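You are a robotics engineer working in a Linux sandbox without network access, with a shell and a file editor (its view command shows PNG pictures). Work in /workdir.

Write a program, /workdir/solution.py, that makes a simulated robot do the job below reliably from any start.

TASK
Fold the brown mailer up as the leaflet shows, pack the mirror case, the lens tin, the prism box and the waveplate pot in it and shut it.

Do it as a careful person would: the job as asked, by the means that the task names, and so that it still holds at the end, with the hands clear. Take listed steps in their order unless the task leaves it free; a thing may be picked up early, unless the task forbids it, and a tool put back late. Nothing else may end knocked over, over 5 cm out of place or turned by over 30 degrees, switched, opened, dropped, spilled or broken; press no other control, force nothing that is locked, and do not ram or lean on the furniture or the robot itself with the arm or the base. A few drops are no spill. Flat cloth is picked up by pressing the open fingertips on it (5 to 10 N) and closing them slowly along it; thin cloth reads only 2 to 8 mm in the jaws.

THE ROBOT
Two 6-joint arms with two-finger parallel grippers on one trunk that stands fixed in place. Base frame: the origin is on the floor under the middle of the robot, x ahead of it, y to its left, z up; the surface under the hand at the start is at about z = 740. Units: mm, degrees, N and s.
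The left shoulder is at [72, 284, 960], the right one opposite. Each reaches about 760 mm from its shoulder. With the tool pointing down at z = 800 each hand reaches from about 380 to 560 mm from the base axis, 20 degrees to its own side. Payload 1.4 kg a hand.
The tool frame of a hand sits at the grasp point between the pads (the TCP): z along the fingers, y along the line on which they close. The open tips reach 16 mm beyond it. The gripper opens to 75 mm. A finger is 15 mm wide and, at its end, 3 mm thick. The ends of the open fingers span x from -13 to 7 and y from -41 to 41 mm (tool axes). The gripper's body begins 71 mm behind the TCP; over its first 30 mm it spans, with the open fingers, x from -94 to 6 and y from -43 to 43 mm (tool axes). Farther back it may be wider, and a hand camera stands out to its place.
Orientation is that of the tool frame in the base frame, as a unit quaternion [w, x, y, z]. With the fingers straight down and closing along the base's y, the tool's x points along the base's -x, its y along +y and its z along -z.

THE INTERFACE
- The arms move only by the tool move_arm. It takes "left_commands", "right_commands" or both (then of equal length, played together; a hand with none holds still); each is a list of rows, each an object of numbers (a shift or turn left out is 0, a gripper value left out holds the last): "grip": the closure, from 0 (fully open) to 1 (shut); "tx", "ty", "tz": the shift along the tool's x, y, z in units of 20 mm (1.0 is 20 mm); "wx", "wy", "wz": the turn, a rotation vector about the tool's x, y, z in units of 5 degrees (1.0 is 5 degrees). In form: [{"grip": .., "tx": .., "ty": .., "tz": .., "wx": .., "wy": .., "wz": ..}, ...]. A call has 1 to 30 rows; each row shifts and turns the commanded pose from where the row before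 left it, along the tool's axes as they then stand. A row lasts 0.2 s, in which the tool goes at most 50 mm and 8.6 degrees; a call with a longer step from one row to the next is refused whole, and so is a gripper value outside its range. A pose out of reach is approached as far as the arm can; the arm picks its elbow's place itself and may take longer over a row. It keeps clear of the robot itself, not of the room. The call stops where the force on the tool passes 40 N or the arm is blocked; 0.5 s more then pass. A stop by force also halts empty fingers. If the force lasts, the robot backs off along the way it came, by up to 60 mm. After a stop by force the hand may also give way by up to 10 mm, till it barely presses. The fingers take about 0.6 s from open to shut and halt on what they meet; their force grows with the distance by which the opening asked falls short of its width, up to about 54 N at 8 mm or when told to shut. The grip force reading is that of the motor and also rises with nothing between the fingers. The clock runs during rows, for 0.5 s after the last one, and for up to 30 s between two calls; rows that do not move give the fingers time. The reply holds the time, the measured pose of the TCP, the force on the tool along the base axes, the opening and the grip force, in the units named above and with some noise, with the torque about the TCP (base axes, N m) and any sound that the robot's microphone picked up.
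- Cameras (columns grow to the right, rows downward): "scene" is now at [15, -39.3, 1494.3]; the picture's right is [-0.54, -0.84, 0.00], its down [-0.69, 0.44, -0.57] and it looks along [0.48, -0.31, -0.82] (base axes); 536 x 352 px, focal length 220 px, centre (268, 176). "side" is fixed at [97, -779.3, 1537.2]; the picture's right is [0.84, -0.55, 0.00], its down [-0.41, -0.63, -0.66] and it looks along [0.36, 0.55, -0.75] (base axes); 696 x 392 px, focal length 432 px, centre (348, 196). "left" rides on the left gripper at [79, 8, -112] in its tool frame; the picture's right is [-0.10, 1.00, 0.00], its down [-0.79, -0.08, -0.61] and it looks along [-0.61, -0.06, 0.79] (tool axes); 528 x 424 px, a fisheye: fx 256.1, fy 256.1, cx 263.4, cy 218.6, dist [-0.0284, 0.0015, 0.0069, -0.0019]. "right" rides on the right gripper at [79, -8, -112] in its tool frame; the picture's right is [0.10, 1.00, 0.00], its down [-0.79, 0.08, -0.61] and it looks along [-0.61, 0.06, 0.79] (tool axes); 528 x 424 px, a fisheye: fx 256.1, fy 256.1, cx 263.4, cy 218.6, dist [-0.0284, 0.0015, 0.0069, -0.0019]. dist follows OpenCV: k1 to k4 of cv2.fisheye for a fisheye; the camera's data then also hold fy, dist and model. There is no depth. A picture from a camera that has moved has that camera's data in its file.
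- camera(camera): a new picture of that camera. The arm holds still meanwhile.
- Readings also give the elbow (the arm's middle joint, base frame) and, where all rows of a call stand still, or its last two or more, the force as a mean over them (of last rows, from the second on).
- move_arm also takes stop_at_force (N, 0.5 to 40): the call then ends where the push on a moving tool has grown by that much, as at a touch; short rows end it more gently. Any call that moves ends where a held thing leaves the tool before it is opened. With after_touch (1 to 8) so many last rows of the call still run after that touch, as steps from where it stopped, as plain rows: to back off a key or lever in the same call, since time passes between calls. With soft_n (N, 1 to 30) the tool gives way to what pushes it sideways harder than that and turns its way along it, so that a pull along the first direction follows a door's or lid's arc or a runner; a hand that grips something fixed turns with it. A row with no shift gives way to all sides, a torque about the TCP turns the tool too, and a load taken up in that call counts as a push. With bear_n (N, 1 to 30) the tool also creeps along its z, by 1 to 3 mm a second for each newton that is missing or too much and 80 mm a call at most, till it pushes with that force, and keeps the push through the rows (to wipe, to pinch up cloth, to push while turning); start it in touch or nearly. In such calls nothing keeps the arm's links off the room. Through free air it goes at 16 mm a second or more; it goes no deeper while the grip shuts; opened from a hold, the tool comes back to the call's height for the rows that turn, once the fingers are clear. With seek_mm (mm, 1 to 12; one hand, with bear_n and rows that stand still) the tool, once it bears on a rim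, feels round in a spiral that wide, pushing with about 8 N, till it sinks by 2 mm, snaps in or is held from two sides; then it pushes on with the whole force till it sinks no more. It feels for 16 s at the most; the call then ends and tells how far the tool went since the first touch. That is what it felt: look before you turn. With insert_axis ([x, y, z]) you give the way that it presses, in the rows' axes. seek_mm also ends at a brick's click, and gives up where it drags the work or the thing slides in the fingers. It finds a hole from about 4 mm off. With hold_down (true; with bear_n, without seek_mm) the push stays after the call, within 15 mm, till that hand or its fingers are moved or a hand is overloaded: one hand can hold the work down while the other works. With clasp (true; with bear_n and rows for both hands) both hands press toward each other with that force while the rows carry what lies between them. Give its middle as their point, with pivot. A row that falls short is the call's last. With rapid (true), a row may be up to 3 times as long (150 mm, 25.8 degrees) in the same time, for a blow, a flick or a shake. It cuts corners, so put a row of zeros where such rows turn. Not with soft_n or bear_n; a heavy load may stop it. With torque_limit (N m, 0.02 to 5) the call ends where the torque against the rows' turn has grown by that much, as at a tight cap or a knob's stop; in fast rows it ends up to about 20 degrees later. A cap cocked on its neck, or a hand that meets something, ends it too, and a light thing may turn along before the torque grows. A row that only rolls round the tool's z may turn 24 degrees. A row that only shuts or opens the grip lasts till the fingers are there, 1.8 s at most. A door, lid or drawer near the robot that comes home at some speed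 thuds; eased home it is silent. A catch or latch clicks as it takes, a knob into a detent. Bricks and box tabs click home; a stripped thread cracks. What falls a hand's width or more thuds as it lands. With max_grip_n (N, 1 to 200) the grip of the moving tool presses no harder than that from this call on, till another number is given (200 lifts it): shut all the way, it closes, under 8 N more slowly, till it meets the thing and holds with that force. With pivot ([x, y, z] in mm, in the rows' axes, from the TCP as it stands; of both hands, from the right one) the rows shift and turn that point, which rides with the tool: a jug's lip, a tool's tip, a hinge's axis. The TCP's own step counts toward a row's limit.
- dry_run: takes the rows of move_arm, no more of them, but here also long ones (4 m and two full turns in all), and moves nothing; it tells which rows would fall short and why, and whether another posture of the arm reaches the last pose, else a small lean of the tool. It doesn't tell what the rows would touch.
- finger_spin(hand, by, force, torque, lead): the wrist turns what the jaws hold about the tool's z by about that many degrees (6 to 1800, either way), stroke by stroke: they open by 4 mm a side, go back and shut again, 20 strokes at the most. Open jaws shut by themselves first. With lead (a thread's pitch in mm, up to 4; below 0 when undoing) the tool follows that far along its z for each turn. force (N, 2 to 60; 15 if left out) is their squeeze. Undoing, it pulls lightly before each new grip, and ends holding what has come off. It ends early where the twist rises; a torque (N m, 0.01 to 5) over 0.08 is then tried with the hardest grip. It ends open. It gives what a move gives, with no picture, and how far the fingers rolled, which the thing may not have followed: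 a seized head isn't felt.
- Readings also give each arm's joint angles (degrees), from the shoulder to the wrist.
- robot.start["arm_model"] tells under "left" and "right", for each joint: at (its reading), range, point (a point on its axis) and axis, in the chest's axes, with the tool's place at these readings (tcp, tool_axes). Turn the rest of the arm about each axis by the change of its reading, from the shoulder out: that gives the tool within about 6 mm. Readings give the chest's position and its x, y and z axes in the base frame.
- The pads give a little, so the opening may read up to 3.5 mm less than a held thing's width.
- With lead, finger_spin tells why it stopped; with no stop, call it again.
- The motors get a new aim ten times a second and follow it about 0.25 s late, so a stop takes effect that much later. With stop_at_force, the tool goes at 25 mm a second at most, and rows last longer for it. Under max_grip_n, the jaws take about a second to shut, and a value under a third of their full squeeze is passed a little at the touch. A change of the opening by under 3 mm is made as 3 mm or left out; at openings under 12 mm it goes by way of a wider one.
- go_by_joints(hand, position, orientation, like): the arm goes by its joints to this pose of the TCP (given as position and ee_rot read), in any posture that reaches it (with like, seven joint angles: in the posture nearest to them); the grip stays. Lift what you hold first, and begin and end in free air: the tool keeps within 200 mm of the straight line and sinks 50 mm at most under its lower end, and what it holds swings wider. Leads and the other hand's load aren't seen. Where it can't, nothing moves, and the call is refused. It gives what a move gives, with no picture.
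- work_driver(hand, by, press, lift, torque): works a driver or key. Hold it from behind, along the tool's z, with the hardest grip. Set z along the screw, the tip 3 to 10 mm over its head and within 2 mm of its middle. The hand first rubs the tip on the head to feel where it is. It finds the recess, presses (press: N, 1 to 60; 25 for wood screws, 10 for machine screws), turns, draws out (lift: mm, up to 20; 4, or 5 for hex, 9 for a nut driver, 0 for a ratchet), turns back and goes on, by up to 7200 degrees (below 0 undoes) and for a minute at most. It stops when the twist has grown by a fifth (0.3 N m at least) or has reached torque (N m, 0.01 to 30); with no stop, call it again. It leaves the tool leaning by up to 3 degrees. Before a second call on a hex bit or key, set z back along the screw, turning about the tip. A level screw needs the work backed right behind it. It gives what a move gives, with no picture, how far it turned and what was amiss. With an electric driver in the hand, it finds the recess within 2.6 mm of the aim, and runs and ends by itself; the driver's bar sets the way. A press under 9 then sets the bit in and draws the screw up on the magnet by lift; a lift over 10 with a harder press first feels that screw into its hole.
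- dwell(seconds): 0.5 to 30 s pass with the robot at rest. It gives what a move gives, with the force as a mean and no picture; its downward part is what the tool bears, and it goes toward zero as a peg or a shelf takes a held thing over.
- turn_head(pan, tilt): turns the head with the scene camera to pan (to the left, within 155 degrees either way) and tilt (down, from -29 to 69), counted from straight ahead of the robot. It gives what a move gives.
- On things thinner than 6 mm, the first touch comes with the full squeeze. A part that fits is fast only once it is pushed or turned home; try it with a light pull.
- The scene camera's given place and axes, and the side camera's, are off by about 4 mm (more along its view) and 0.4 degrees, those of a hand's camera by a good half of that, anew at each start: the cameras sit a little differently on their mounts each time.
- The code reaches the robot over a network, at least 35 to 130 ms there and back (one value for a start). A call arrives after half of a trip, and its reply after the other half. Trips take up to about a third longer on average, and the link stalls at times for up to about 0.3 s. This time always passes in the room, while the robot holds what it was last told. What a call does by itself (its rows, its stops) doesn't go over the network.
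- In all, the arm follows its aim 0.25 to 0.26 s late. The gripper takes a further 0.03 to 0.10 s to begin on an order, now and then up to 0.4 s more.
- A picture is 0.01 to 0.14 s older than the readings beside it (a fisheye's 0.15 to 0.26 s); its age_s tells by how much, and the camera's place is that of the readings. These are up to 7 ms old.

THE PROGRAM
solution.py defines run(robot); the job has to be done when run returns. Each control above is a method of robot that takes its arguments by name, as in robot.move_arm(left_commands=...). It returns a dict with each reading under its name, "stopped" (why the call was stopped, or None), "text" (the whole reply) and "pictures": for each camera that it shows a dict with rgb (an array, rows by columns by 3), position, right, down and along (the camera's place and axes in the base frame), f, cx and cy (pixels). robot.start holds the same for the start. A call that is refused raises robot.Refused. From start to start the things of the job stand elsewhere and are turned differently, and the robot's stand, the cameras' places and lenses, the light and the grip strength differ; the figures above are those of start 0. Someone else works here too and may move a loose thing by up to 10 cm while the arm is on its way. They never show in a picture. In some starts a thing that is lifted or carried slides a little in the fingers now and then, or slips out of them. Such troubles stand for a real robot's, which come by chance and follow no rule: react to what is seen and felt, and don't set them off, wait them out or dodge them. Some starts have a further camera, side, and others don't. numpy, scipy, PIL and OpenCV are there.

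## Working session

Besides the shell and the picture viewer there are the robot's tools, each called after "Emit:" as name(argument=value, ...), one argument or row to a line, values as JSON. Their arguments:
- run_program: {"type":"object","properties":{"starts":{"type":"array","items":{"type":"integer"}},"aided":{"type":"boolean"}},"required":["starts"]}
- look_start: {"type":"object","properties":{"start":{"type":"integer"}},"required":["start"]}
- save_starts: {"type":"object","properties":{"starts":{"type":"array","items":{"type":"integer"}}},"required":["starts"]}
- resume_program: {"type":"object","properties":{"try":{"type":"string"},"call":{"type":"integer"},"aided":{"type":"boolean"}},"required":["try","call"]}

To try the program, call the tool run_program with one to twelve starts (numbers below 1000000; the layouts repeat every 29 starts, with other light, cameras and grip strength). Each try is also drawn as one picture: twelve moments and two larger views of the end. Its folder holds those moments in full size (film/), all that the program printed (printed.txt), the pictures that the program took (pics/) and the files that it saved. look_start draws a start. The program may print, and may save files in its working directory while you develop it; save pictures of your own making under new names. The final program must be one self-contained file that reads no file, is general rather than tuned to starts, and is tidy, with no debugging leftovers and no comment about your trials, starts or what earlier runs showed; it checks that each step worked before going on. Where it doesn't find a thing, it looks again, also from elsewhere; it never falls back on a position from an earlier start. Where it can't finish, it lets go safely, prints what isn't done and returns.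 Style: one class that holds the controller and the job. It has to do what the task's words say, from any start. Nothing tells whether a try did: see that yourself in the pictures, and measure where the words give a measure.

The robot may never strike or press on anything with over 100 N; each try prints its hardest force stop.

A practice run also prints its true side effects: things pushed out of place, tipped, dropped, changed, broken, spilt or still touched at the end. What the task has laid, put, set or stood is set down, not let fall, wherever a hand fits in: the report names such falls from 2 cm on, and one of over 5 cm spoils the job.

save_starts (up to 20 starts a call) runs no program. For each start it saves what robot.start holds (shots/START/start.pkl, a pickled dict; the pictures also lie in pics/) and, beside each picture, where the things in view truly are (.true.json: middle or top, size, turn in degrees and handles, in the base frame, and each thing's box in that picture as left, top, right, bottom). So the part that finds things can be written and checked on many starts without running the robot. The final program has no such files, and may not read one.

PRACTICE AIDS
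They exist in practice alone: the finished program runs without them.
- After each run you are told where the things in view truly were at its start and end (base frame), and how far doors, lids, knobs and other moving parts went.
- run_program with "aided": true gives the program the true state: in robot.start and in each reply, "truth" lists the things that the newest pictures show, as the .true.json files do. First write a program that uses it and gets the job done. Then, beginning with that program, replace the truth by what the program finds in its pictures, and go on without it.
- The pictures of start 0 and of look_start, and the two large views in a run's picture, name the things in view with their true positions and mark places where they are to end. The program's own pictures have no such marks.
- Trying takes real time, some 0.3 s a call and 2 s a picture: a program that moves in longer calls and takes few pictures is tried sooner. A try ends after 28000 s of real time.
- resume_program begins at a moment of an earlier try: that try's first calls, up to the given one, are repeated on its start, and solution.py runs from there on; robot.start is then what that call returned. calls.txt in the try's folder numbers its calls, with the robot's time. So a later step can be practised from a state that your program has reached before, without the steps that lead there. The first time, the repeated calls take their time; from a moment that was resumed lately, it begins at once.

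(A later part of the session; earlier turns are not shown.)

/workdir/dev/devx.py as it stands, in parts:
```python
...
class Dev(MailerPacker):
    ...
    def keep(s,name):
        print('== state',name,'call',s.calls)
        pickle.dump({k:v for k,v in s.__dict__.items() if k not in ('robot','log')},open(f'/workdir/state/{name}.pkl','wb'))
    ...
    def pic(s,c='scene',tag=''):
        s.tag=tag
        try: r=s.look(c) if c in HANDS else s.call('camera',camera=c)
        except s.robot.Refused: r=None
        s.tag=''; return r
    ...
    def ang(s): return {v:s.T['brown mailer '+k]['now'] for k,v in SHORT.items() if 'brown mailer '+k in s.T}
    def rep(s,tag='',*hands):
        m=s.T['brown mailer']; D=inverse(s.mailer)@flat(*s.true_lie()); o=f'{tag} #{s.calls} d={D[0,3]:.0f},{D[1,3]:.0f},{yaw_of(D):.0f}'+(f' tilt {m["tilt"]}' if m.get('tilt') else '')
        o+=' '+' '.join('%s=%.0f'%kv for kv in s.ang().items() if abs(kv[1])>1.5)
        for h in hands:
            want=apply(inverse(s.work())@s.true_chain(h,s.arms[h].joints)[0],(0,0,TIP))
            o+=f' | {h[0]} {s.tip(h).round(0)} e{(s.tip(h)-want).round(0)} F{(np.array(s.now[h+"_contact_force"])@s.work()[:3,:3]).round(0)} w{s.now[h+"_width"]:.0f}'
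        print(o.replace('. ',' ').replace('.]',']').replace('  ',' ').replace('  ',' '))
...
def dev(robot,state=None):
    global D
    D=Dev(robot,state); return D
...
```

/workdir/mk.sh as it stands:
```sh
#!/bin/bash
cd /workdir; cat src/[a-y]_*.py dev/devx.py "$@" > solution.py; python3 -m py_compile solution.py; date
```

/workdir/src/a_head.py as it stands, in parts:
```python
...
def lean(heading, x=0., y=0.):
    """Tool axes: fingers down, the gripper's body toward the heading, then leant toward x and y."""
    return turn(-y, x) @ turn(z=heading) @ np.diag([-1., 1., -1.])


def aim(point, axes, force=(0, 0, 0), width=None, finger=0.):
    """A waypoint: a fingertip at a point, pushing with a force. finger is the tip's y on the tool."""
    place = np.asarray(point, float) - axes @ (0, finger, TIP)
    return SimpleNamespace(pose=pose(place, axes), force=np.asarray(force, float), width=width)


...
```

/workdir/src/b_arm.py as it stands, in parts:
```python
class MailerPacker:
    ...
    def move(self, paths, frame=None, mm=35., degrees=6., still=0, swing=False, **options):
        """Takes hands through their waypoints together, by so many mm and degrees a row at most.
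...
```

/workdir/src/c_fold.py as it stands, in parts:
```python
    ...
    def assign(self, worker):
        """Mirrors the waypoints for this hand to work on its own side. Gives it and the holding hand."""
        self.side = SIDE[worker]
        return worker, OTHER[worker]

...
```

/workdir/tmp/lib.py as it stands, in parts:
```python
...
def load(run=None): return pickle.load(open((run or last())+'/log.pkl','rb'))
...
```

```bash
cd /workdir; cat src/c_fold.py; cat dev/devx.py
```

```text
    # ------------------------------------------------------------------ holding the mailer

    def assign(self, worker):
        """Mirrors the waypoints for this hand to work on its own side. Gives it and the holding hand."""
        self.side = SIDE[worker]
        return worker, OTHER[worker]

    def hold(self, hand, point, axes, force=15.):
        """Pins the mailer to the table with shut fingertips."""
        self.move({hand: [aim((*point, 110), axes, width=0), aim((*point, 15), axes)]})
        self.move({hand: [aim((*point, 5), axes), aim((*point, 5), axes, (0, 0, -force))]}, mm=5)

    def rise(self, *hands, height=110.):
        """Takes the load off the fingertips and lifts them straight up."""
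        paths = {}
        for hand in hands:
            tool = self.true_chain(hand, self.arms[hand].joints)[0]
            x, y, z = apply(tool, (0, 0, TIP))
            paths[hand] = [aim((x, y, level), tool[:3, :3]) for level in (z + 3, max(TABLE + height, z + 3))]
        self.move(paths, WORLD)

    @staticmethod
    def pinching(height=35., force=(0, 0, 0), width=0., y=-67.):
        """The waypoint of the hand that holds the mailer by its front wall."""
        return aim((-68, y, height), lean(0, -10, -1), force, width)

    def pinch(self, hand):
        self.move({hand: [self.pinching(120, width=44, y=-72)]}, swing=True)
        self.move({hand: [self.pinching(width=44)]})
        self.move({hand: [self.pinching()]}, still=3, max_grip_n=200)

    def unpinch(self, hand):
        self.move({hand: [self.pinching()]})
        self.move({hand: [self.pinching(width=30)]}, still=2)
        self.move({hand: [self.pinching(120, width=30)]})

    def carry(self, hand, goal):
        """Slides the mailer, which a hand holds by its front wall, to a place [x, y, yaw]."""
        start = np.r_[self.mailer[:2, 3], yaw_of(self.mailer)]
        change = np.r_[goal[:2] - start[:2], wrap(goal[2] - start[2])]
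        mirror = np.diag([self.side, 1., 1., 1.])
        path = [self.pinching() for _ in range(8)]
        for i, point in enumerate(path):
            point.pose = inverse(self.work()) @ flat(*start + change * (i + 1) / 8) @ mirror @ point.pose
        self.move({hand: path}, mm=20, degrees=4, still=1)
        self.mailer = flat(*goal)

    # ------------------------------------------------------------------ folding

    def loosen_walls(self, worker):
        """Creases the front and back walls a little, so that fingertips fit under both ends of the blank."""
        worker, holder = self.assign(worker)

        def holding(pull=0., press=17.):
            return aim((-10, 105, 5), lean(0, 0, 25), (0, -pull, -press))

        def lifting(angle, push=0., lift=0., radius=195.4, down=0.):
            point, normal, along = swept((-35, 66.4, 1.5), (0, -1, 0), angle, radius)
            return aim(point, lean(0, 0, angle / 2 - 12), lift * normal - push * along - (0, 0, down), 30, -15)

        def hooking(tilt, angle, radius, slant, push):
            hinge = swept((-35, 66.4, 1.5), (0, -1, 0), tilt, 132.8)[0]
            point, normal, _ = swept(hinge, (0, -1, 0), tilt + angle, radius, 4)
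            return aim(point, lean(0, 0, slant), push * normal, 0)

        self.move({worker: [lifting(4, radius=204)]})
        self.move({worker: [lifting(0, radius=201), lifting(0, radius=201, down=3), lifting(0, 4, down=3),
                            lifting(0, 8, down=1)], holder: [holding()] * 3 + [holding(4)]}, mm=4, still=1)
        self.move({worker: [lifting(angle, 8, min(2, .7 + angle / 9)) for angle in (4, 8, 16, 24, 30)]}, mm=8)
        self.note('lift', worker)
        self.move({worker: [lifting(22, 6, 1.2), lifting(14, 4, .6), lifting(7, 2), lifting(7, radius=215)],
                   holder: [holding(3), holding()]}, mm=12)
        self.move({worker: [aim((-35, y, z), lean(0, 0, -52), width=0) for y, z in ((-150, 25), (-142, 5), (-116, 5))]},
                  mm=12)
        hook = ((15, 3, 46, -52, 1.2), (25, 10, 45, -52, 3), (25, 30, 45, -55, 5), (25, 50, 47, -50, 5),
                (25, 62, 48, -45, 5))
        self.move({worker: [hooking(*row) for row in hook], holder: [holding(row[-1] / 2) for row in hook]}, mm=12)
        self.note('hook', worker)
        self.move({worker: [hooking(20, 45, 48, -50, 1.5), hooking(6, 32, 48, -55, 0), hooking(6, 25, 90, -55, 0)],
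                   holder: [holding()]}, mm=15)
        self.rise(holder, height=30)
        self.rise(worker, height=90)

    def fold_back_wall(self, holder):
        """Overfolds the back wall, with the lid on it, so that it springs back to upright."""
        holder, worker = self.assign(holder)

        def pushing(angle, radius, slant, push, inward=0.):
            point, normal, along = swept((0, 66.4, 1.5), (0, 1, 0), angle, radius, 4)
            return aim(point, lean(0, 0, slant), push * normal - inward * along, 0)

        self.move({worker: [aim((0, 340, 80), lean(0, 0, 50))]})
        self.hold(holder, (-30, -15), lean(0, 0, -38), 17)
        self.move({worker: [aim((0, y, z), lean(0, 0, 55)) for y, z in ((335, 25), (330, 5), (303, 5))]}, mm=12)
        self.move({worker: [pushing(*row) for row in (
            (12, 236, 55, .6), (22, 232, 55, 1), (35, 228, 57, 1.2), (50, 215, 60, 1.2), (65, 190, 60, 1.4),
            (75, 130, 55, 1.9), (82, 50, 48, 4), (100, 50, 38, 5), (120, 50, 30, 5), (130, 50, 25, 5, 1))]}, mm=17)
        self.note('BW 130', worker)
        self.move({holder: [aim((-30, y, z), lean(0, 0, slant)) for y, z, slant in (
            (-15, 6, -38), (-25, 22, -40), (-140, 95, -45), (-260, 120, -35))]}, mm=25)
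        self.move({worker: [pushing(142, 50, 20, 7, 1.5), pushing(152, 50, 18, 8, 1.5)]}, mm=12)
        self.call('dwell', seconds=20)
        self.note('BW max', worker)
        self.move({worker: [pushing(*row) for row in (
            (140, 50, 20, 4, 1), (120, 50, 30, 2.5, 1), (100, 50, 35, 1), (85, 50, 45, 0), (65, 62, 50, 0))]}, mm=15)
        self.move({worker: [aim((0, 170, 80), lean(0, 0, 40)), aim((-30, 150, 280), lean(0, -25, 25))]})
        self.note('BW rest')

    def fold_front_wall(self, worker):
        worker, holder = self.assign(worker)

        def pushing(angle, radius, slant, push):
            point, normal, _ = swept((10, -66.4, 1.5), (0, -1, 0), angle, radius, 4)
            return aim(point, lean(0, 0, slant), push * normal, 0)

        self.move({holder: [aim((-30, -10, 280), lean(0, -25, 10)), aim((-30, -10, 200), lean(0, -10, 5))]})
        self.hold(holder, (-30, 6), lean(0, 0, 5), 19)
        self.move({worker: [aim((10, y, z), lean(0, 0, -52), width=0) for y, z in ((-160, 50), (-145, 6), (-115, 6))]},
                  mm=20)
        self.move({worker: [pushing(*row) for row in (
            (35, 52, -55, 3), (60, 52, -52, 5), (90, 54, -42, 5), (120, 54, -42, 5), (150, 54, -42, 8))]}, mm=12)
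        self.call('dwell', seconds=20)
        self.note('FW max', worker, holder)
        self.move({worker: [pushing(130, 54, -42, 3), pushing(100, 54, -42, 1.5), pushing(70, 54, -45, 0),
                            aim((60, -200, 130), lean(0, 0, -35))]}, mm=15)
        self.rise(holder, height=110)
        self.note('FW rest')

    def fold_ears(self, worker):
        """Overfolds the two ears of one side, so that they spring back to square."""
        def pushing(end, angle, heading, x, y, behind, push=1.5):
            along, normal = polar(angle) * (1, -end), polar(angle)[::-1] * (-1, -end)
            point = (104.8, end * 66.4) + 45 * along - behind * normal
            return aim((*point, 26), lean(heading, x, y), (*push * normal, 0), 0)

        self.move({worker: [aim((215, 60, 110), lean(50, 36, 5), width=0)]}, swing=True)
        self.move({worker: [aim((200, 110, 50), lean(50, 36, 5)), pushing(1, -38, 54, 36, 6, 7, 0)]})
        self.move({worker: [pushing(1, *row) for row in (
            (0, 51, 38, 0, 7), (30, 49, 37, 0, 8), (60, 36, 37, -10, 9), (90, 35, 35, -15, 9),
            (125, 20, 24, -20, 8), (148, 16, 22, -26, 7))]}, mm=12)
        self.call('dwell', seconds=10)
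        self.note('back ear', worker)
        self.move({worker: [pushing(1, 125, 20, 24, -20, 8, .7), pushing(1, 95, 35, 35, -15, 9, 0),
                            pushing(1, 70, 36, 37, -10, 9, 0), aim((200, -10, 90), lean(35, 25, -10))]}, mm=20)
        self.move({worker: [aim((150, -105, 90), lean(30, 5, -14)), pushing(-1, -38, 30, 5, -14, 8, 0)]})
        self.move({worker: [pushing(-1, *row) for row in (
            (0, 36, 3, -15, 6), (45, 35, 14, -14, 7), (90, 35, 20, 0, 9), (125, 30, 20, 7, 8),
            (146, 27, 20, 9, 7))]}, mm=12)
        self.call('dwell', seconds=10)
        self.note('front ear', worker)
        self.move({worker: [pushing(-1, 125, 30, 20, 7, 8, .7), pushing(-1, 95, 35, 20, 0, 9, 0),
                            pushing(-1, 70, 35, 18, -5, 9, 0), aim((200, -30, 120), lean(45, 10, 0))]}, mm=20)

    @staticmethod
    def rolling(point, x, y, width=0., force=(0, 0, 0)):
        """A waypoint for the inner fingertip of a hand that straddles a side wall."""
        return aim(point, lean(90, x, y), force, width, width / 2)

    def outer_wall(self, angle, radius, x, y, push):
        point, normal, _ = swept((108.2, -10, 1.5), (1, 0, 0), angle, radius, 4)
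        return self.rolling(point, x, y, 0, push * normal)

    def raise_side(self, worker, holder):
        """Tips the mailer up by its front wall, slips a fingertip under a side flap and raises that."""
        self.move({worker: [self.rolling((275, -15, 70), 52, -5)]}, swing=True)
        self.move({holder: [self.pinching(), self.pinching(62, y=-63)],
                   worker: [self.rolling((265, -15, z), 52, -5) for z in (30, 6)]}, mm=15, still=1)
        self.move({worker: [self.rolling((233, -15, 6), 52, -5)],
                   holder: [self.pinching(62, (.7, 0, 0), y=-63)]}, mm=12)
        self.note('under', worker, holder)
        self.move({holder: [self.pinching(force=(1.5, 0, 0)), self.pinching(force=(1.5, 0, -16))],
                   worker: [self.outer_wall(12, 122, 52, -5, .8)]}, mm=8)
        self.note('down', worker, holder)
        self.move({worker: [self.outer_wall(*row, 1.3) for row in (
            (25, 120, 50, -5), (45, 117, 42, -10), (70, 110, 30, -15), (88, 105, 20, -20))]}, mm=12)
        self.note('O up', worker)
        self.move({worker: [self.outer_wall(70, 112, 30, -15, .6), self.outer_wall(45, 120, 42, -10, 0),
                            self.rolling((250, 0, 120), 40, 0)]}, mm=20)

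    def square_back_wall(self, worker):
        """Nudges the lid forward by its wing till the back wall is upright; friction in the crease keeps it so."""
        def behind(x, y, push=0.):
            return aim((x, y, 112), lean(90, 42, -6), (0, -push, 0), 0)

        self.move({worker: [behind(215, 60), behind(190, 122), behind(128, 122)]})
        self.move({worker: [behind(128, 70, .5)]}, mm=10, still=3)
        self.note('nudge', worker, pic='scene')
        self.move({worker: [behind(128, 80), behind(128, 100)]}, mm=4)
        self.move({worker: [behind(200, 100), behind(240, 20)]}, mm=25)

import pickle, os
np.set_printoptions(precision=1, suppress=True, linewidth=200)
SHORT={'front wall':'FW','back wall':'BW','lid':'LID','tuck flap':'TK','left front ear':'LFE','right front ear':'RFE','left back ear':'LBE','right back ear':'RBE','left outer wall':'LO','left wall top':'LT','left inner wall':'LI','right outer wall':'RO','right wall top':'RT','right inner wall':'RI','left lid wing':'LW','right lid wing':'RW'}
class Dev(MailerPacker):
    lie_spread=np.array([.4,.4,.3]); side=1
    def __init__(s, robot, state=None):
        s.log=[]; s.calls=0; s.T={}; s.verbose=False
        if state:
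            s.__dict__.update(pickle.load(open(f'/workdir/state/{state}.pkl','rb'))); s.robot=robot; s.now=robot.start if 'left_position' in robot.start else s.now
        else: super().__init__(robot)
        s.take(robot.start)
    def take(s,r):
        s.T.update({t['name']:t for t in r.get('truth',[])})
    def call(s,name,**kw):
        r=super().call(name,**kw); s.calls+=1; s.take(r)
        for l in r['text'].split('\n'):
            if not l.startswith(('left_','right_','chest','head','clock','taken')) and 'allow a turn' not in l and 'stops so far' not in l and 'hardest press' not in l and l.strip(): print('   >>',s.calls,l[:230])
        s.log.append(dict(name=name,call=s.calls,reply=r,now={k:v for k,v in s.now.items() if k not in('pictures','truth')},cmd={h:a.command.copy() for h,a in s.arms.items()},errors={h:a.errors.copy() for h,a in s.arms.items()},mailer=s.mailer.copy(),T=dict(s.T),tag=getattr(s,'tag','')))
        return r
    def send(s,commands,**kw):
        ok=super().send(commands,**kw)
        if not ok and not kw and not getattr(s,'lenient',0): raise RuntimeError('stopped')
        return ok
    def keep(s,name):
        print('== state',name,'call',s.calls)
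        pickle.dump({k:v for k,v in s.__dict__.items() if k not in ('robot','log')},open(f'/workdir/state/{name}.pkl','wb'))
    def save(s): pickle.dump(s.log,open('log.pkl','wb'))
    def pic(s,c='scene',tag=''):
        s.tag=tag
        try: r=s.look(c) if c in HANDS else s.call('camera',camera=c)
        except s.robot.Refused: r=None
        s.tag=''; return r
    def true_lie(s):
        m=s.T['brown mailer']; return [m['centre'][0],m['centre'][1],m['yaw']]
    def sync(s): s.mailer=flat(*s.true_lie())
    def ang(s): return {v:s.T['brown mailer '+k]['now'] for k,v in SHORT.items() if 'brown mailer '+k in s.T}
    def rep(s,tag='',*hands):
        m=s.T['brown mailer']; D=inverse(s.mailer)@flat(*s.true_lie()); o=f'{tag} #{s.calls} d={D[0,3]:.0f},{D[1,3]:.0f},{yaw_of(D):.0f}'+(f' tilt {m["tilt"]}' if m.get('tilt') else '')
        o+=' '+' '.join('%s=%.0f'%kv for kv in s.ang().items() if abs(kv[1])>1.5)
        for h in hands:
            want=apply(inverse(s.work())@s.true_chain(h,s.arms[h].joints)[0],(0,0,TIP))
            o+=f' | {h[0]} {s.tip(h).round(0)} e{(s.tip(h)-want).round(0)} F{(np.array(s.now[h+"_contact_force"])@s.work()[:3,:3]).round(0)} w{s.now[h+"_width"]:.0f}'
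        print(o.replace('. ',' ').replace('.]',']').replace('  ',' ').replace('  ',' '))
    def note(s,tag,*hands,pic=None):
        if pic: s.pic(pic)
        s.rep(tag,*hands)
    def locate(s,*a): s.sync()
    def home(s,*hands):
        s.move({h:[aim((280,-SIDE[h]*450,960),lean(-SIDE[h]*20),width=75)] for h in hands or HANDS},WORLD,swing=True)
    def prepare(s):
        s.home(); s.pic(); s.lies=[s.true_lie()]; s.sync(); y0=s.mailer[1,3]*.7
        for h in ('right','left'):
            g=-SIDE[h]
            for x,y,z,yaw,pit,ro in [(310,150,884,0,10,0),(330,80,834,-75,0,0),(310,120,810,-20,-15,0),(400,100,840,-30,0,25)]:
                s.move({h:[aim((x,g*y+y0,z),lean(g*yaw,pit,g*ro))]},WORLD,still=3); ok=s.view_blank(h)
                if not ok: print('no view',h)
            s.home(h)
        f=s.fit_arms(); print('cal',[a.errors.round(1) for a in s.arms.values()],'res',np.abs(f.fun[35:]).mean().round(2),f.x[32:])
def run(robot):
    global D
    D=None
    try: job(robot)
    except RuntimeError as e:
        import traceback; print('ABORT',e,[f.lineno for f in traceback.extract_tb(e.__traceback__)],traceback.extract_tb(e.__traceback__)[1].line[:150]); D.pic('side')
    finally:
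        if D is not None: D.save()
def dev(robot,state=None):
    global D
    D=Dev(robot,state); return D
def yz(y0,a,r,x=0,off=0): p=r*polar(a)+off*polar(a+90); return np.r_[x,y0+p[0],1.5+p[1]]
def fyz(a,rad,tan): return np.r_[0,rad*polar(a)+tan*polar(a+90)]
def ear(e,f,r,z,off): u=np.array([polar(f)[0],-e*polar(f)[1]]); n=np.array([polar(f)[1],e*polar(f)[0]]); return np.r_[np.array([104.8,e*66.4])+r*u+off*n,z], np.r_[-n,0]
def carry(s,h,hd,goal):
    a=np.array(s.true_lie()); s.sync(); s.side=1; g=np.array(goal,float); g[2]=a[2]+wrap(g[2]-a[2])
    G=lambda z,w:aim((0,-67.5,z),lean(hd),width=w)
    s.move({h:[G(140,40)]},swing=True); s.move({h:[G(35,40)]}); s.move({h:[G(35,0)]},still=3)
    s.move({h:[SimpleNamespace(pose=flat(*(a+(g-a)*t))@G(35,0).pose,force=np.zeros(3),width=0) for t in np.linspace(0,1,7)[1:]]},WORLD,mm=20,still=1)
    s.mailer=flat(*g); s.rep('carried',h)
    s.move({h:[G(35,30)]},still=2); s.move({h:[G(140,30)]}); s.rep('released',h)
def xz(x0,z0,a,r,y=0,off=0): p=r*polar(a)+off*polar(a+90); return np.r_[x0+p[0],y,z0+p[1]]
def fxz(a,rad,tan): p=rad*polar(a)+tan*polar(a+90); return np.r_[p[0],0,p[1]]
def follow(s,o,G):
    """mailer frame from the pinching hand"""
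    T=inverse(s.work())@s.tool(o); d=apply(T,(0,0,TIP))-apply(G.pose,(0,0,TIP)); R=T[:3,:3]@np.diag([1.,s.side,1.])@G.pose[:3,:3].T
    p=apply(G.pose,(0,0,TIP))*(1,1,0); Rz=turn(z=turn_of(R)[2]); return pose(p+d*(1,1,0)-Rz@p,Rz)
```

```bash
cd /workdir; cat dev/e25.py dev/e26.py dev/e27.py; cat tmp/lib.py; cat tmp/dry.py; ls runs | tail -12; python3 - <<'E'
import pickle,json
d=pickle.load(open('shots/24/start.pkl','rb'))
print(d.keys())
print(d['text'][:3000])
import glob
t=json.load(open(glob.glob('shots/24/**/*scene*.true.json',recursive=True)[0]))
for x in t['things']: print(x)
E
```

```text
def job(robot):
    s=dev(robot,'a24'); s.sync(); h,o=s.assign('left'); S='L'
    B=s.rolling
    s.move({h:[s.outer_wall(30,115,42,-10,0)]}); s.move({h:[s.outer_wall(*v) for v in ((55,108,38,-12,.8),(72,102,30,-15,1.4),(89,96,20,-20,1.8))]},mm=12)
    T=lambda b,off,w,f:B(xz(108.2,64.5,b,33,-3,-off),20,-20,w,fxz(b,0,f))
    s.move({h:[T(*v) for v in ((100,4,0,3.5),(120,4,30,4),(145,3.5,56,4))]},mm=6); s.rep('T',h)
    for v in ((165,3,56,4),(182,2,56,4)):
        s.move({h:[T(*v)]},mm=6); s.rep('T %d'%v[0],h)
    s.keep('a24b')
    for b,l,r,f,m in ((200,17,33,5,6),(225,10,37,4,3),(245,5,42,3,2),(258,0,44,2,1)):
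        p=xz(101.4,64.5,b,r,-3,-1.5); s.move({h:[B(p,l,-20,(110+m-p[0])/polar(l)[0],fxz(b,0,f)*(0,0,1))]},mm=6,still=1); s.rep('I %d'%b,h)
        if s.now[h+'_contact_force'][2]>14: s.pic(); s.rep('stuck'); return
    P=lambda f=0,w=0:aim((104.8,-3,20),lean(90,0,-20),(0,0,-f),w)
    s.move({h:[P()]},still=4,max_grip_n=20); s.rep('pinch',h); s.pic('side')
    for f in (5,10,15):
        s.move({h:[P(f)]},still=1); s.rep('press %d'%f,h)
    s.move({h:[P()]}); s.move({h:[P(0,25)]},still=3); s.rep('open',h)
    s.move({h:[aim((104.8,-35,110),lean(90,0,-20),width=25)]}); s.rep('up',h); s.pic('side'); s.pic(h); s.pic(); s.rep('end'); s.keep('a24c')
def job(robot):
    s=dev(robot,'a24c'); h,o=s.assign('left'); S='L'
    P=lambda f=0,w=0,x=104.8:aim((x,-3,10),lean(90,0,-20),(0,0,-f),w)
    s.move({h:[P(0,24,98)]},still=2); s.rep('close',h)
    s.move({h:[P()]},still=4,max_grip_n=200); s.rep('pinch',h)
    for g in (20,10,5):
        s.move({h:[P(3)]},still=5,max_grip_n=g); s.rep('grip %d'%g,h); print(s.now[h+'_finger_force'])
    s.move({h:[P()]}); s.move({h:[P(0,25)]},still=3); s.rep('open',h)
    s.move({h:[aim((104.8,-35,110),lean(90,0,-20),width=25)]},max_grip_n=200); s.pic(); s.rep('end'); s.keep('a24d')
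def job(robot):
    s=dev(robot,'a24d'); h,o=s.assign('left'); s.sync()
    P=lambda z,f=0:aim((103,-8,z),lean(25,0,-15),(0,0,-f),0)
    s.move({h:[aim((104,-40,100),lean(25,0,-15),width=0),P(80),P(67)]},mm=10)
    for f in (6,12,20,28):
        s.move({h:[P(66,f)]},still=1); s.rep('press %d'%f,h)
    s.move({h:[P(66),P(120)]}); s.pic(); s.rep('up'); s.pic(h); s.keep('a24e')
import glob,pickle,sys,os
exec(''.join(open(f).read() for f in sorted(glob.glob('/workdir/src/[a-y]_*.py')))+open('/workdir/dev/devx.py').read())
def blank(st=24):
    class R: start=pickle.load(open(f'/workdir/shots/{st}/start.pkl','rb'))
    return Dev(R)
def last(k=-1): return sorted(glob.glob('/workdir/runs/*'))[k]
def load(run=None): return pickle.load(open((run or last())+'/log.pkl','rb'))
def bright(im,g=.7): return (255*(im/255.)**g).astype(np.uint8)
def sheet(ims,cols,w=None,name='a'):
    w=w or ims[0].shape[1]; ims=[cv2.resize(i,(w,int(i.shape[0]*w/i.shape[1])),interpolation=cv2.INTER_CUBIC if w>i.shape[1] else cv2.INTER_AREA) for i in ims]
    h=max(i.shape[0] for i in ims); ims=[np.pad(i,((0,h-i.shape[0]),(0,0),(0,0))) for i in ims]
    ims+=[ims[0]*0]*(-len(ims)%cols)
    cv2.imwrite(f'/workdir/tmp/{name}.png',np.vstack([np.hstack(ims[i:i+cols]) for i in range(0,len(ims),cols)])[...,::-1])
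"""runs solution.py's job offline on a perfect robot; checks reach only"""
import sys,pickle,re
src=open('/workdir/solution.py').read(); exec(src)
class Fake:
    Refused=ValueError
    def __init__(f): f.start=pickle.load(open('/workdir/shots/24/start.pkl','rb')); f.start={k:v for k,v in f.start.items() if k not in('truth',) and not k.startswith('left_position')}
def call(s,name,**kw):
    s.calls+=1
    for h,a in s.arms.items():
        T=s.chain(h,a.joints)[0]; x,y,z,w=Rotation.from_matrix(T[:3,:3]).as_quat()
        s.now={**s.now,h+'_position':T[:3,3],h+'_ee_rot':[w,x,y,z],h+'_joint angles':np.insert(a.joints,2,0)}
    return {'stopped':None}
Dev.call=call; Dev.pic=lambda s,*a,**k:None; Dev.keep=lambda s,n:None; Dev.save=lambda s:None; Dev.sync=lambda s:None
Dev.true_lie=lambda s:[s.mailer[0,3],s.mailer[1,3],yaw_of(s.mailer)]
class Big(dict):
    def __missing__(d,k): return 999
Dev.ang=lambda s:Big()
Dev.rep=lambda s,tag='',*h:print(tag,[s.arms[k].joints.round().astype(int).tolist() for k in h]) if '-v' in sys.argv else None
run(Fake()); print('dry done',D.calls)
033_start24
034_start24
035_start24
036_start24
037_start24
038_start24
039_start24
040_start24
041_start24
042_start24
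043_start24
044_start24
dict_keys(['stopped', 'text', 'clock', 'left_position', 'left_ee_rot', 'left_contact_force', 'left_torque', 'left_width', 'left_finger_force', 'left_joint angles', 'left_elbow', 'right_position', 'right_ee_rot', 'right_contact_force', 'right_torque', 'right_width', 'right_finger_force', 'right_joint angles', 'right_elbow', 'chest position', 'chest axes', 'head pan, tilt', 'pictures', 'arm_model'])
clock: 0.0
left_position: [315.2, 112.6, 953.2]
left_ee_rot: [0.004, 0.001, 1.0, 0.001]
left_contact_force: [-0.5, 0.2, -0.2]
left_torque: [-0.01, 0.0, 0.02]
left_width: 75.0
left_finger_force: 0.0
left_joint angles: [32.2, 17.8, 0.0, 90.0, 72.0, 90.3, 32.1]
left_elbow: [144.9, 246.0, 1211.0]
right_position: [310.7, -121.5, 953.6]
right_ee_rot: [0.003, 0.0, 1.0, 0.007]
right_contact_force: [-0.4, -0.1, -0.2]
right_torque: [-0.01, -0.03, 0.01]
right_width: 75.0
right_finger_force: 0.0
right_joint angles: [31.0, 15.5, 0.0, 92.9, 71.0, 89.5, 31.0]
right_elbow: [138.0, -253.0, 1214.2]
chest position: [0.0, -0.1, 960.1]
chest axes: [[1.0, 0.0, 0.0], [0.0, 1.0, 0.0], [0.0, 0.0, 1.0]]
head pan, tilt: [-8.2, 62.0]
{'name': 'brown mailer', 'centre': [378.0, -29.0, 741.0], 'size': [216.0, 133.0, 3.0], 'yaw': -79.0, 'tilt': 0, 'foot_top_z': [740.0, 743.0], 'box': [217, 161, 295, 216]}
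{'name': 'mirror case', 'centre': [577.0, 299.0, 749.0], 'size': [52.0, 52.0, 18.0], 'yaw': -42.0, 'tilt': 0, 'foot_top_z': [740.0, 758.0], 'box': [139, 135, 157, 155]}
{'name': 'brown mailer inside', 'top': [382.0, -28.0, 743.0], 'size': [172.0, 106.0], 'yaw': -79.0}
{'name': 'lens tin', 'centre': [486.0, 336.0, 749.0], 'size': [48.0, 48.0, 18.0], 'yaw': 67.0, 'tilt': 0, 'foot_top_z': [740.0, 758.0], 'box': [128, 162, 146, 177]}
{'name': 'prism box', 'centre': [292.0, -280.0, 749.0], 'size': [58.0, 40.0, 18.0], 'yaw': 128.0, 'tilt': 0, 'foot_top_z': [740.0, 758.0], 'box': [330, 188, 353, 210]}
{'name': 'waveplate pot', 'centre': [483.0, -475.0, 749.0], 'size': [42.0, 42.0, 18.0], 'yaw': -160.0, 'tilt': 0, 'foot_top_z': [740.0, 758.0], 'box': [374, 134, 389, 147]}
{'name': 'brown mailer left outer wall', 'centre': [351.0, 108.0, 741.0], 'moves': 'turns', 'axis': [0.98, 0.19, 0.0], 'pivot': [357.0, 77.0, 741.0], 'now': 0.0, 'shut_open': [90.0, 0.0], 'box': [196, 178, 227, 223]}
{'name': 'brown mailer left wall top', 'centre': [345.0, 143.0, 741.0], 'moves': 'turns', 'axis': [0.98, 0.19, 0.0], 'pivot': [345.0, 139.0, 741.0], 'now': 0.0, 'shut_open': [90.0, 0.0], 'box': [195, 185, 206, 223]}
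{'name': 'brown mailer right front ear', 'centre': [308.0, -180.0, 741.0], 'handles': [[317.0, -203.0, 741.0]], 'moves': 'turns', 'axis': [-0.98, -0.19, 0.0], 'pivot': [301.0, -151.0, 741.0], 'now': -0.0, 'shut_open': [90.0, 0.0], 'box': [295, 189, 319, 212]}
{'name': 'brown mailer left front ear', 'centre': [257.0, 85.0, 741.0], 'handles': [[257.0, 110.0, 741.0]], 'moves': 'turns', 'axis': [0.98, 0.19, 0.0], 'pivot': [261.0, 55.0, 741.0], 'now': -0.0, 'shut_open': [90.0, 0.0], 'box': [208, 217, 234, 238]}
{'name': 'brown mailer left inner wall', 'centre': [338.0, 176.0, 741.0], 'handles': [[334.0, 199.0, 741.0]], 'moves': 'turns', 'axis': [0.98, 0.19, 0.0], 'pivot': [344.0, 146.0, 741.0], 'now': 0.0, 'shut_open': [90.0, 0.0], 'box': [175, 185, 204, 228]}
{'name': 'brown mailer front wall', 'centre': [282.0, -48.0, 741.0], 'moves': 'turns', 'axis': [-0.19, 0.98, 0.0], 'pivot': [313.0, -42.0, 741.0], 'now': 0.0, 'shut_open': [90.0, 0.0], 'box': [228, 194, 303, 236]}
{'name': 'brown mailer right outer wall', 'centre': [404.0, -167.0, 741.0], 'moves': 'turns', 'axis': [-0.98, -0.19, 0.0], 'pivot': [398.0, -135.0, 741.0], 'now': 0.0, 'shut_open': [90.0, 0.0], 'box': [282, 153, 315, 194]}
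{'name': 'brown mailer right wall top', 'centre': [411.0, -201.0, 741.0], 'moves': 'turns', 'axis': [-0.98, -0.19, 0.0], 'pivot': [410.0, -197.0, 741.0], 'now': 0.0, 'shut_open': [90.0, 0.0], 'box': [299, 154, 316, 187]}
{'name': 'brown mailer left back ear', 'centre': [447.0, 122.0, 741.0], 'handles': [[439.0, 145.0, 741.0]], 'moves': 'turns', 'axis': [0.98, 0.19, 0.0], 'pivot': [455.0, 93.0, 741.0], 'now': 0.0, 'shut_open': [90.0, 0.0], 'box': [195, 165, 217, 182]}
{'name': 'brown mailer right inner wall', 'centre': [417.0, -235.0, 741.0], 'handles': [[422.0, -257.0, 741.0]], 'moves': 'turns', 'axis': [-0.98, -0.19, 0.0], 'pivot': [412.0, -204.0, 741.0], 'now': 0.0, 'shut_open': [90.0, 0.0], 'box': [301, 151, 333, 186]}
```

```bash
cd /workdir; ls runs/044_start24 runs/044_start24/pics runs/043_start24/pics runs/041_start24/pics; cat runs/044_start24/printed.txt; cat runs/041_start24/printed.txt; cat runs/042_start24/printed.txt; cat runs/043_start24/printed.txt; ls shots/24 shots/24/pics; python3 - <<'E'
import pickle,json,glob
t=json.load(open(glob.glob('shots/24/**/*scene*.true.json',recursive=True)[0]))
print([k for k in t])
for x in t['things'][16:]: print(x)
E
```

```text
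runs/041_start24/pics:
177_side.json
177_side.png
182_side.json
182_side.png
183_left.json
183_left.png
184_scene.json
184_scene.png

runs/043_start24/pics:
186_scene.json
186_scene.png
193_scene.json
193_scene.png
194_left.json
194_left.png

runs/044_start24:
calls.txt
film
film.png
log.pkl
pics
printed.txt
solution.py

runs/044_start24/pics:
184_scene.json
184_scene.png
close #133 d=1,1,0 FW=88 BW=87 LFE=90 RFE=90 LBE=90 RBE=89 LO=89 LT=84 LI=82 | l [98 -1 13] e[0 2 3] F[1 1 1] w22
pinch #134 d=1,1,0 FW=88 BW=87 LFE=90 RFE=90 LBE=90 RBE=89 LO=90 LT=70 LI=110 | l [105 -0 13] e[1 3 3] F[-1 2 2] w8
grip 20 #135 d=1,1,0 FW=88 BW=87 LFE=90 RFE=90 LBE=90 RBE=89 LO=90 LT=70 LI=110 | l [104 0 14] e[-1 3 4] F[-1 2 4] w9
24.2
grip 10 #136 d=1,1,0 FW=88 BW=87 LFE=90 RFE=90 LBE=90 RBE=89 LO=90 LT=70 LI=110 | l [104 0 14] e[-0 3 4] F[-1 1 3] w9
12.2
grip 5 #137 d=1,1,0 FW=88 BW=87 LFE=90 RFE=90 LBE=90 RBE=89 LO=90 LT=72 LI=108 | l [104 0 14] e[-1 3 4] F[-2 1 3] w9
6.7
open #139 d=1,1,0 FW=88 BW=87 LFE=90 RFE=90 LBE=90 RBE=89 LO=90 LT=70 LI=109 | l [105 -1 12] e[1 2 2] F[-1 1 0] w25
end #141 d=1,1,0 FW=88 BW=87 LFE=90 RFE=90 LBE=90 RBE=89 LO=90 LT=70 LI=109
== state a24d call 141
I 200 #129 d=0,1,0 FW=88 BW=86 LFE=90 RFE=90 LBE=92 RBE=89 LO=87 LT=91 LI=28 | l [93 -6 45] e[ 2 -4 -2] F[ 1 -1 3] w49
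I 220 #130 d=0,1,0 FW=88 BW=86 LFE=90 RFE=90 LBE=90 RBE=89 LO=89 LT=98 LI=31 | l [89 -5 35] e[-2 -3 1] F[ 1 -1 3] w46
I 235 #131 d=0,1,0 FW=88 BW=87 LFE=90 RFE=90 LBE=90 RBE=89 LO=89 LT=98 LI=43 | l [88 -3 24] e[-4 -0 3] F[ 2 -1 3] w43
I 242 #132 d=0,1,0 FW=88 BW=87 LFE=90 RFE=90 LBE=90 RBE=89 LO=89 LT=98 LI=52 | l [89 -1 13] e[-3 2 2] F[-0 -1 0] w40
== state a24c call 132
close #133 d=1,1,0 FW=88 BW=87 LFE=90 RFE=90 LBE=90 RBE=89 LO=89 LT=87 LI=78 | l [98 -0 12] e[0 3 2] F[1 1 1] w24
pinch #134 d=0,1,0 FW=87 BW=87 LFE=90 RFE=90 LBE=90 RBE=89 LO=90 LT=70 LI=111 | l [105 -0 13] e[0 3 3] F[-1 1 1] w8
press #136 d=0,1,0 FW=87 BW=87 LFE=90 RFE=90 LBE=90 RBE=89 LO=90 LT=70 LI=111 | l [104 1 14] e[-1 4 4] F[-1 2 6] w8
open #138 d=0,1,0 FW=88 BW=87 LFE=90 RFE=90 LBE=90 RBE=89 LO=90 LT=69 LI=109 | l [105 -2 13] e[0 1 3] F[-0 1 -0] w26
up #139 d=0,1,0 FW=88 BW=87 LFE=90 RFE=90 LBE=90 RBE=89 LO=90 LT=69 LI=109 | l [106 -37 108] e[ 2 -2 -2] F[ 0 -0 -1] w26
end #142 d=0,1,0 FW=88 BW=87 LFE=90 RFE=90 LBE=90 RBE=89 LO=90 LT=69 LI=109
== state a24d call 142
press 6 #144 d=0,0,0 FW=88 BW=87 LFE=90 RFE=90 LBE=90 RBE=89 LO=90 LT=70 LI=109 LW=-2 | l [100 23 75] e[-3 26 9] F[-0 1 9] w0
press 12 #145 d=0,0,0 FW=88 BW=84 LFE=90 RFE=90 LBE=90 RBE=89 LO=90 LT=70 LI=109 LW=-4 | l [103 35 72] e[-0 38 6] F[ 1 1 12] w0
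press 20 #146 d=0,0,0 FW=88 BW=84 LFE=90 RFE=90 LBE=90 RBE=89 LO=90 LT=70 LI=109 LW=-4 | l [103 35 70] e[-0 38 4] F[-0 -0 20] w0
press 28 #147 d=0,0,0 FW=88 BW=84 LFE=90 RFE=90 LBE=90 RBE=89 LO=90 LT=70 LI=108 LW=-4 | l [104 35 67] e[ 1 38 1] F[ 0 0 27] w0
up #149 d=0,0,0 FW=88 BW=84 LFE=90 RFE=90 LBE=90 RBE=89 LO=90 LT=70 LI=109
== state a24e call 150
press 6 #144 d=0,0,0 FW=88 BW=87 LFE=90 RFE=90 LBE=90 RBE=89 LO=90 LT=70 LI=109 | l [102 -7 69] e[-1 1 3] F[ 0 -0 9] w0
press 12 #145 d=0,0,0 FW=88 BW=87 LFE=90 RFE=90 LBE=90 RBE=89 LO=90 LT=70 LI=109 | l [102 -6 70] e[-1 2 4] F[ 0 -0 14] w0
press 20 #146 d=0,0,0 FW=88 BW=87 LFE=90 RFE=90 LBE=90 RBE=89 LO=90 LT=70 LI=108 | l [102 -7 68] e[-1 1 2] F[-0 -1 23] w0
press 28 #147 d=0,0,0 FW=88 BW=87 LFE=90 RFE=90 LBE=90 RBE=89 LO=90 LT=70 LI=108 | l [99 -7 68] e[-4 1 2] F[ 0 0 29] w0
up #149 d=0,0,0 FW=88 BW=87 LFE=90 RFE=90 LBE=90 RBE=89 LO=90 LT=70 LI=109
== state a24e call 150
shots/24:
pics
start.pkl

shots/24/pics:
000_left.json
000_left.png
000_left.true.json
000_right.json
000_right.png
000_right.true.json
000_scene.json
000_scene.png
000_scene.true.json
000_side.json
000_side.png
000_side.true.json
['time_s', 'things']
```

View /workdir/runs/043_start24/pics/194_left.png

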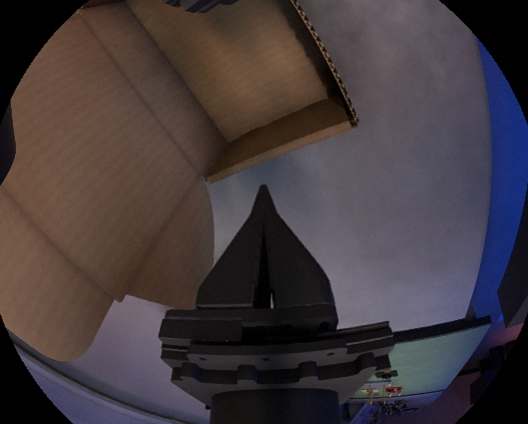

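View /workdir/runs/041_start24/pics/183_left.png

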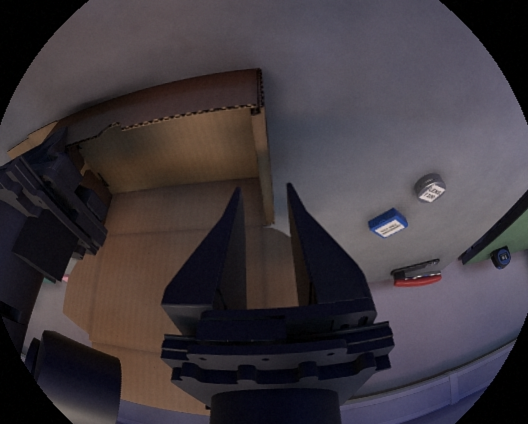

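View /workdir/runs/044_start24/film.png

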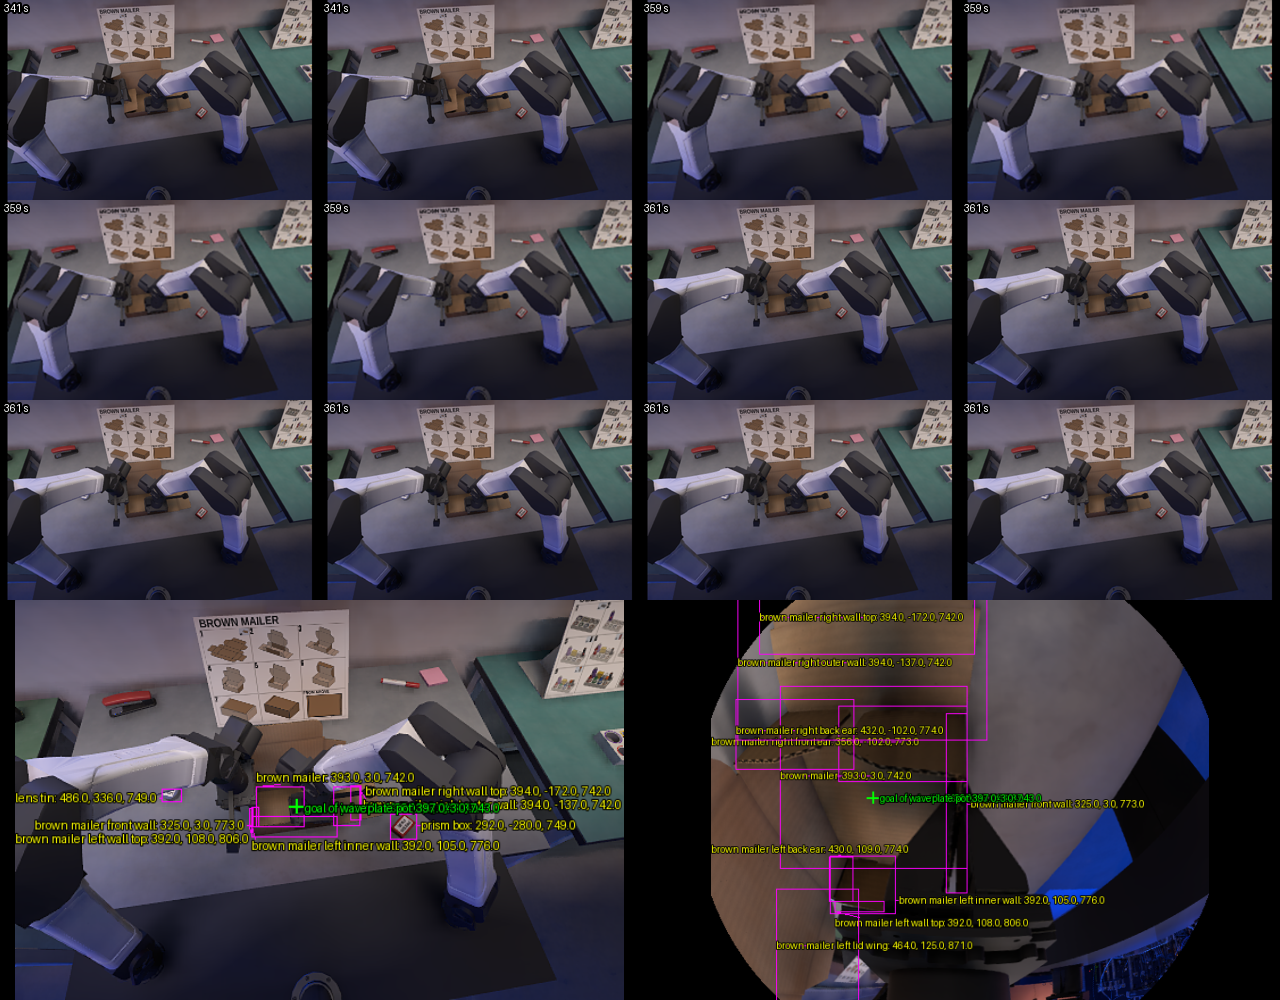

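```bash
cd /workdir; cat > dev/e28.py <<'E'
def job(robot):
    s=dev(robot,'a24c'); h,o=s.assign('left'); S='L'
    P=lambda z=10,f=0,w=0,x=104.8:aim((x,-3,z),lean(90,0,-20),(0,0,-f),w)
    s.move({h:[P(14,0,24,98)]},still=2); s.rep('close',h)
    s.move({h:[P(16)]},still=4,max_grip_n=20); s.rep('pinch',h)
    s.move({h:[P(16)]},still=4,max_grip_n=6); s.rep('ease',h); print(s.now[h+'_finger_force'])
    for z,f in ((14,4),(12,7),(10,10),(8,12)):
        s.move({h:[P(z,f)]},still=2,max_grip_n=6); s.rep('drag %d'%f,h)
    s.move({h:[P(10)]}); s.move({h:[P(10,0,25)]},still=3); s.rep('open',h)
    s.move({h:[aim((104.8,-35,110),lean(90,0,-20),width=25)]},max_grip_n=200); s.pic(); s.rep('end'); s.keep('a24d')
    print(s.ang())
E
./mk.sh dev/e28.py; python3 tmp/dry.py; cat runs/041_start24/calls.txt | sed -n '128,136p' | cut -c1-150
```

```text
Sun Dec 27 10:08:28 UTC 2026
2.6
{}
dry done 142
128 342.2 s move_arm
129 343.6 s move_arm
130 344.9 s move_arm
131 346.3 s move_arm
132 348.2 s move_arm
133 350.1 s move_arm
134 351.8 s move_arm
135 352.0 s camera
136 353.2 s move_arm
```

Emit:
resume_program(
  try="041_start24",
  call=132,
  aided=true,
)

```text
start 24: the program ran to its end; ended at 350 s after 2 calls; force stops 0; side effects: wj mailer front is still touched; wj mailer left side is still touched; wj mailer left inner is still touched; picture: runs/045_start24/film.png
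truly, at the start (base frame, mm): brown mailer middle [378.0, -29.0, 741.0], turned -79.0 degrees; mirror case middle [577.0, 299.0, 749.0], turned -42.0 degrees; brown mailer inside top [382.0, -28.0, 743.0], turned -79.0 degrees; lens tin middle [486.0, 336.0, 749.0], turned 67.0 degrees; prism box middle [292.0, -280.0, 749.0], turned 128.0 degrees; waveplate pot middle [483.0, -475.0, 749.0], turned -160.0 degrees; brown mailer left outer wall middle [351.0, 108.0, 741.0], turned to 0.0 degrees (shut 90.0, open 0.0); brown mailer left wall top middle [345.0, 143.0, 741.0], turned to 0.0 degrees (shut 90.0, open 0.0); brown mailer right front ear middle [308.0, -180.0, 741.0], turned to -0.0 degrees (shut 90.0, open 0.0); brown mailer left front ear middle [257.0, 85.0, 741.0], turned to -0.0 degrees (shut 90.0, open 0.0); brown mailer left inner wall middle [338.0, 176.0, 741.0], turned to 0.0 degrees (shut 90.0, open 0.0); brown mailer front wall middle [282.0, -48.0, 741.0], turned to 0.0 degrees (shut 90.0, open 0.0); brown mailer right outer wall middle [404.0, -167.0, 741.0], turned to 0.0 degrees (shut 90.0, open 0.0); brown mailer right wall top middle [411.0, -201.0, 741.0], turned to 0.0 degrees (shut 90.0, open 0.0); brown mailer left back ear middle [447.0, 122.0, 741.0], turned to 0.0 degrees (shut 90.0, open 0.0); brown mailer right inner wall middle [417.0, -235.0, 741.0], turned to 0.0 degrees (shut 90.0, open 0.0)
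truly, at the end (base frame, mm): brown mailer middle [393.0, 3.0, 742.0], turned -89.0 degrees; mirror case middle [577.0, 299.0, 749.0], turned -42.0 degrees; brown mailer inside top [397.0, 3.0, 743.0], turned -89.0 degrees; lens tin middle [486.0, 336.0, 749.0], turned 67.0 degrees; prism box middle [292.0, -280.0, 749.0], turned 128.0 degrees; brown mailer left inner wall middle [392.0, 98.0, 776.0], turned to 85.7 degrees (shut 90.0, open 0.0); brown mailer left outer wall middle [392.0, 112.0, 773.0], turned to 89.0 degrees (shut 90.0, open 0.0); brown mailer left front ear middle [354.0, 108.0, 773.0], turned to 89.5 degrees (shut 90.0, open 0.0); brown mailer left wall top middle [392.0, 109.0, 805.0], turned to 80.3 degrees (shut 90.0, open 0.0); brown mailer right front ear middle [356.0, -102.0, 773.0], turned to 90.5 degrees (shut 90.0, open 0.0); brown mailer left back ear middle [430.0, 109.0, 773.0], turned to 89.5 degrees (shut 90.0, open 0.0); brown mailer front wall middle [325.0, 3.0, 773.0], turned to 87.7 degrees (shut 90.0, open 0.0); brown mailer right outer wall middle [395.0, -137.0, 742.0], turned to 0.8 degrees (shut 90.0, open 0.0); brown mailer right back ear middle [433.0, -102.0, 774.0], turned to 89.1 degrees (shut 90.0, open 0.0); brown mailer back wall middle [461.0, 4.0, 773.0], turned to 86.6 degrees (shut 90.0, open 0.0); brown mailer right wall top middle [395.0, -172.0, 743.0], turned to -0.1 degrees (shut 90.0, open 0.0)
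truly, parts that move: brown mailer left outer wall turns from 90 (shut) to 0 (open) degrees: 0 at the start, 0 to 89.1 on the way, 89 at the end; brown mailer left wall top turns from 90 (shut) to 0 (open) degrees: 0 at the start, 0 to 98.2 on the way, 80.3 at the end; brown mailer right front ear turns from 90 (shut) to 0 (open) degrees: -0 at the start, -0 to 90.5 on the way, 90.5 at the end; brown mailer left front ear turns from 90 (shut) to 0 (open) degrees: -0 at the start, -0 to 90 on the way, 89.5 at the end; brown mailer left inner wall turns from 90 (shut) to 0 (open) degrees: 0 at the start, 0 to 85.7 on the way, 85.7 at the end; brown mailer front wall turns from 90 (shut) to 0 (open) degrees: 0 at the start, 0 to 87.8 on the way, 87.7 at the end; brown mailer right outer wall turns from 90 (shut) to 0 (open) degrees: 0 at the start, 0 to 0.9 on the way, 0.8 at the end; brown mailer right wall top turns from 90 (shut) to 0 (open) degrees: 0 at the start, -0.1 to 0 on the way, -0.1 at the end
   >> 133 stopped in row 3 (left hand): the held thing left the tool; the commanded pose is now the measured one
ABORT stopped [694, 721, 328, 654] s.move({h:[P(14,0,24,98)]},still=2); s.rep('close',h)
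```

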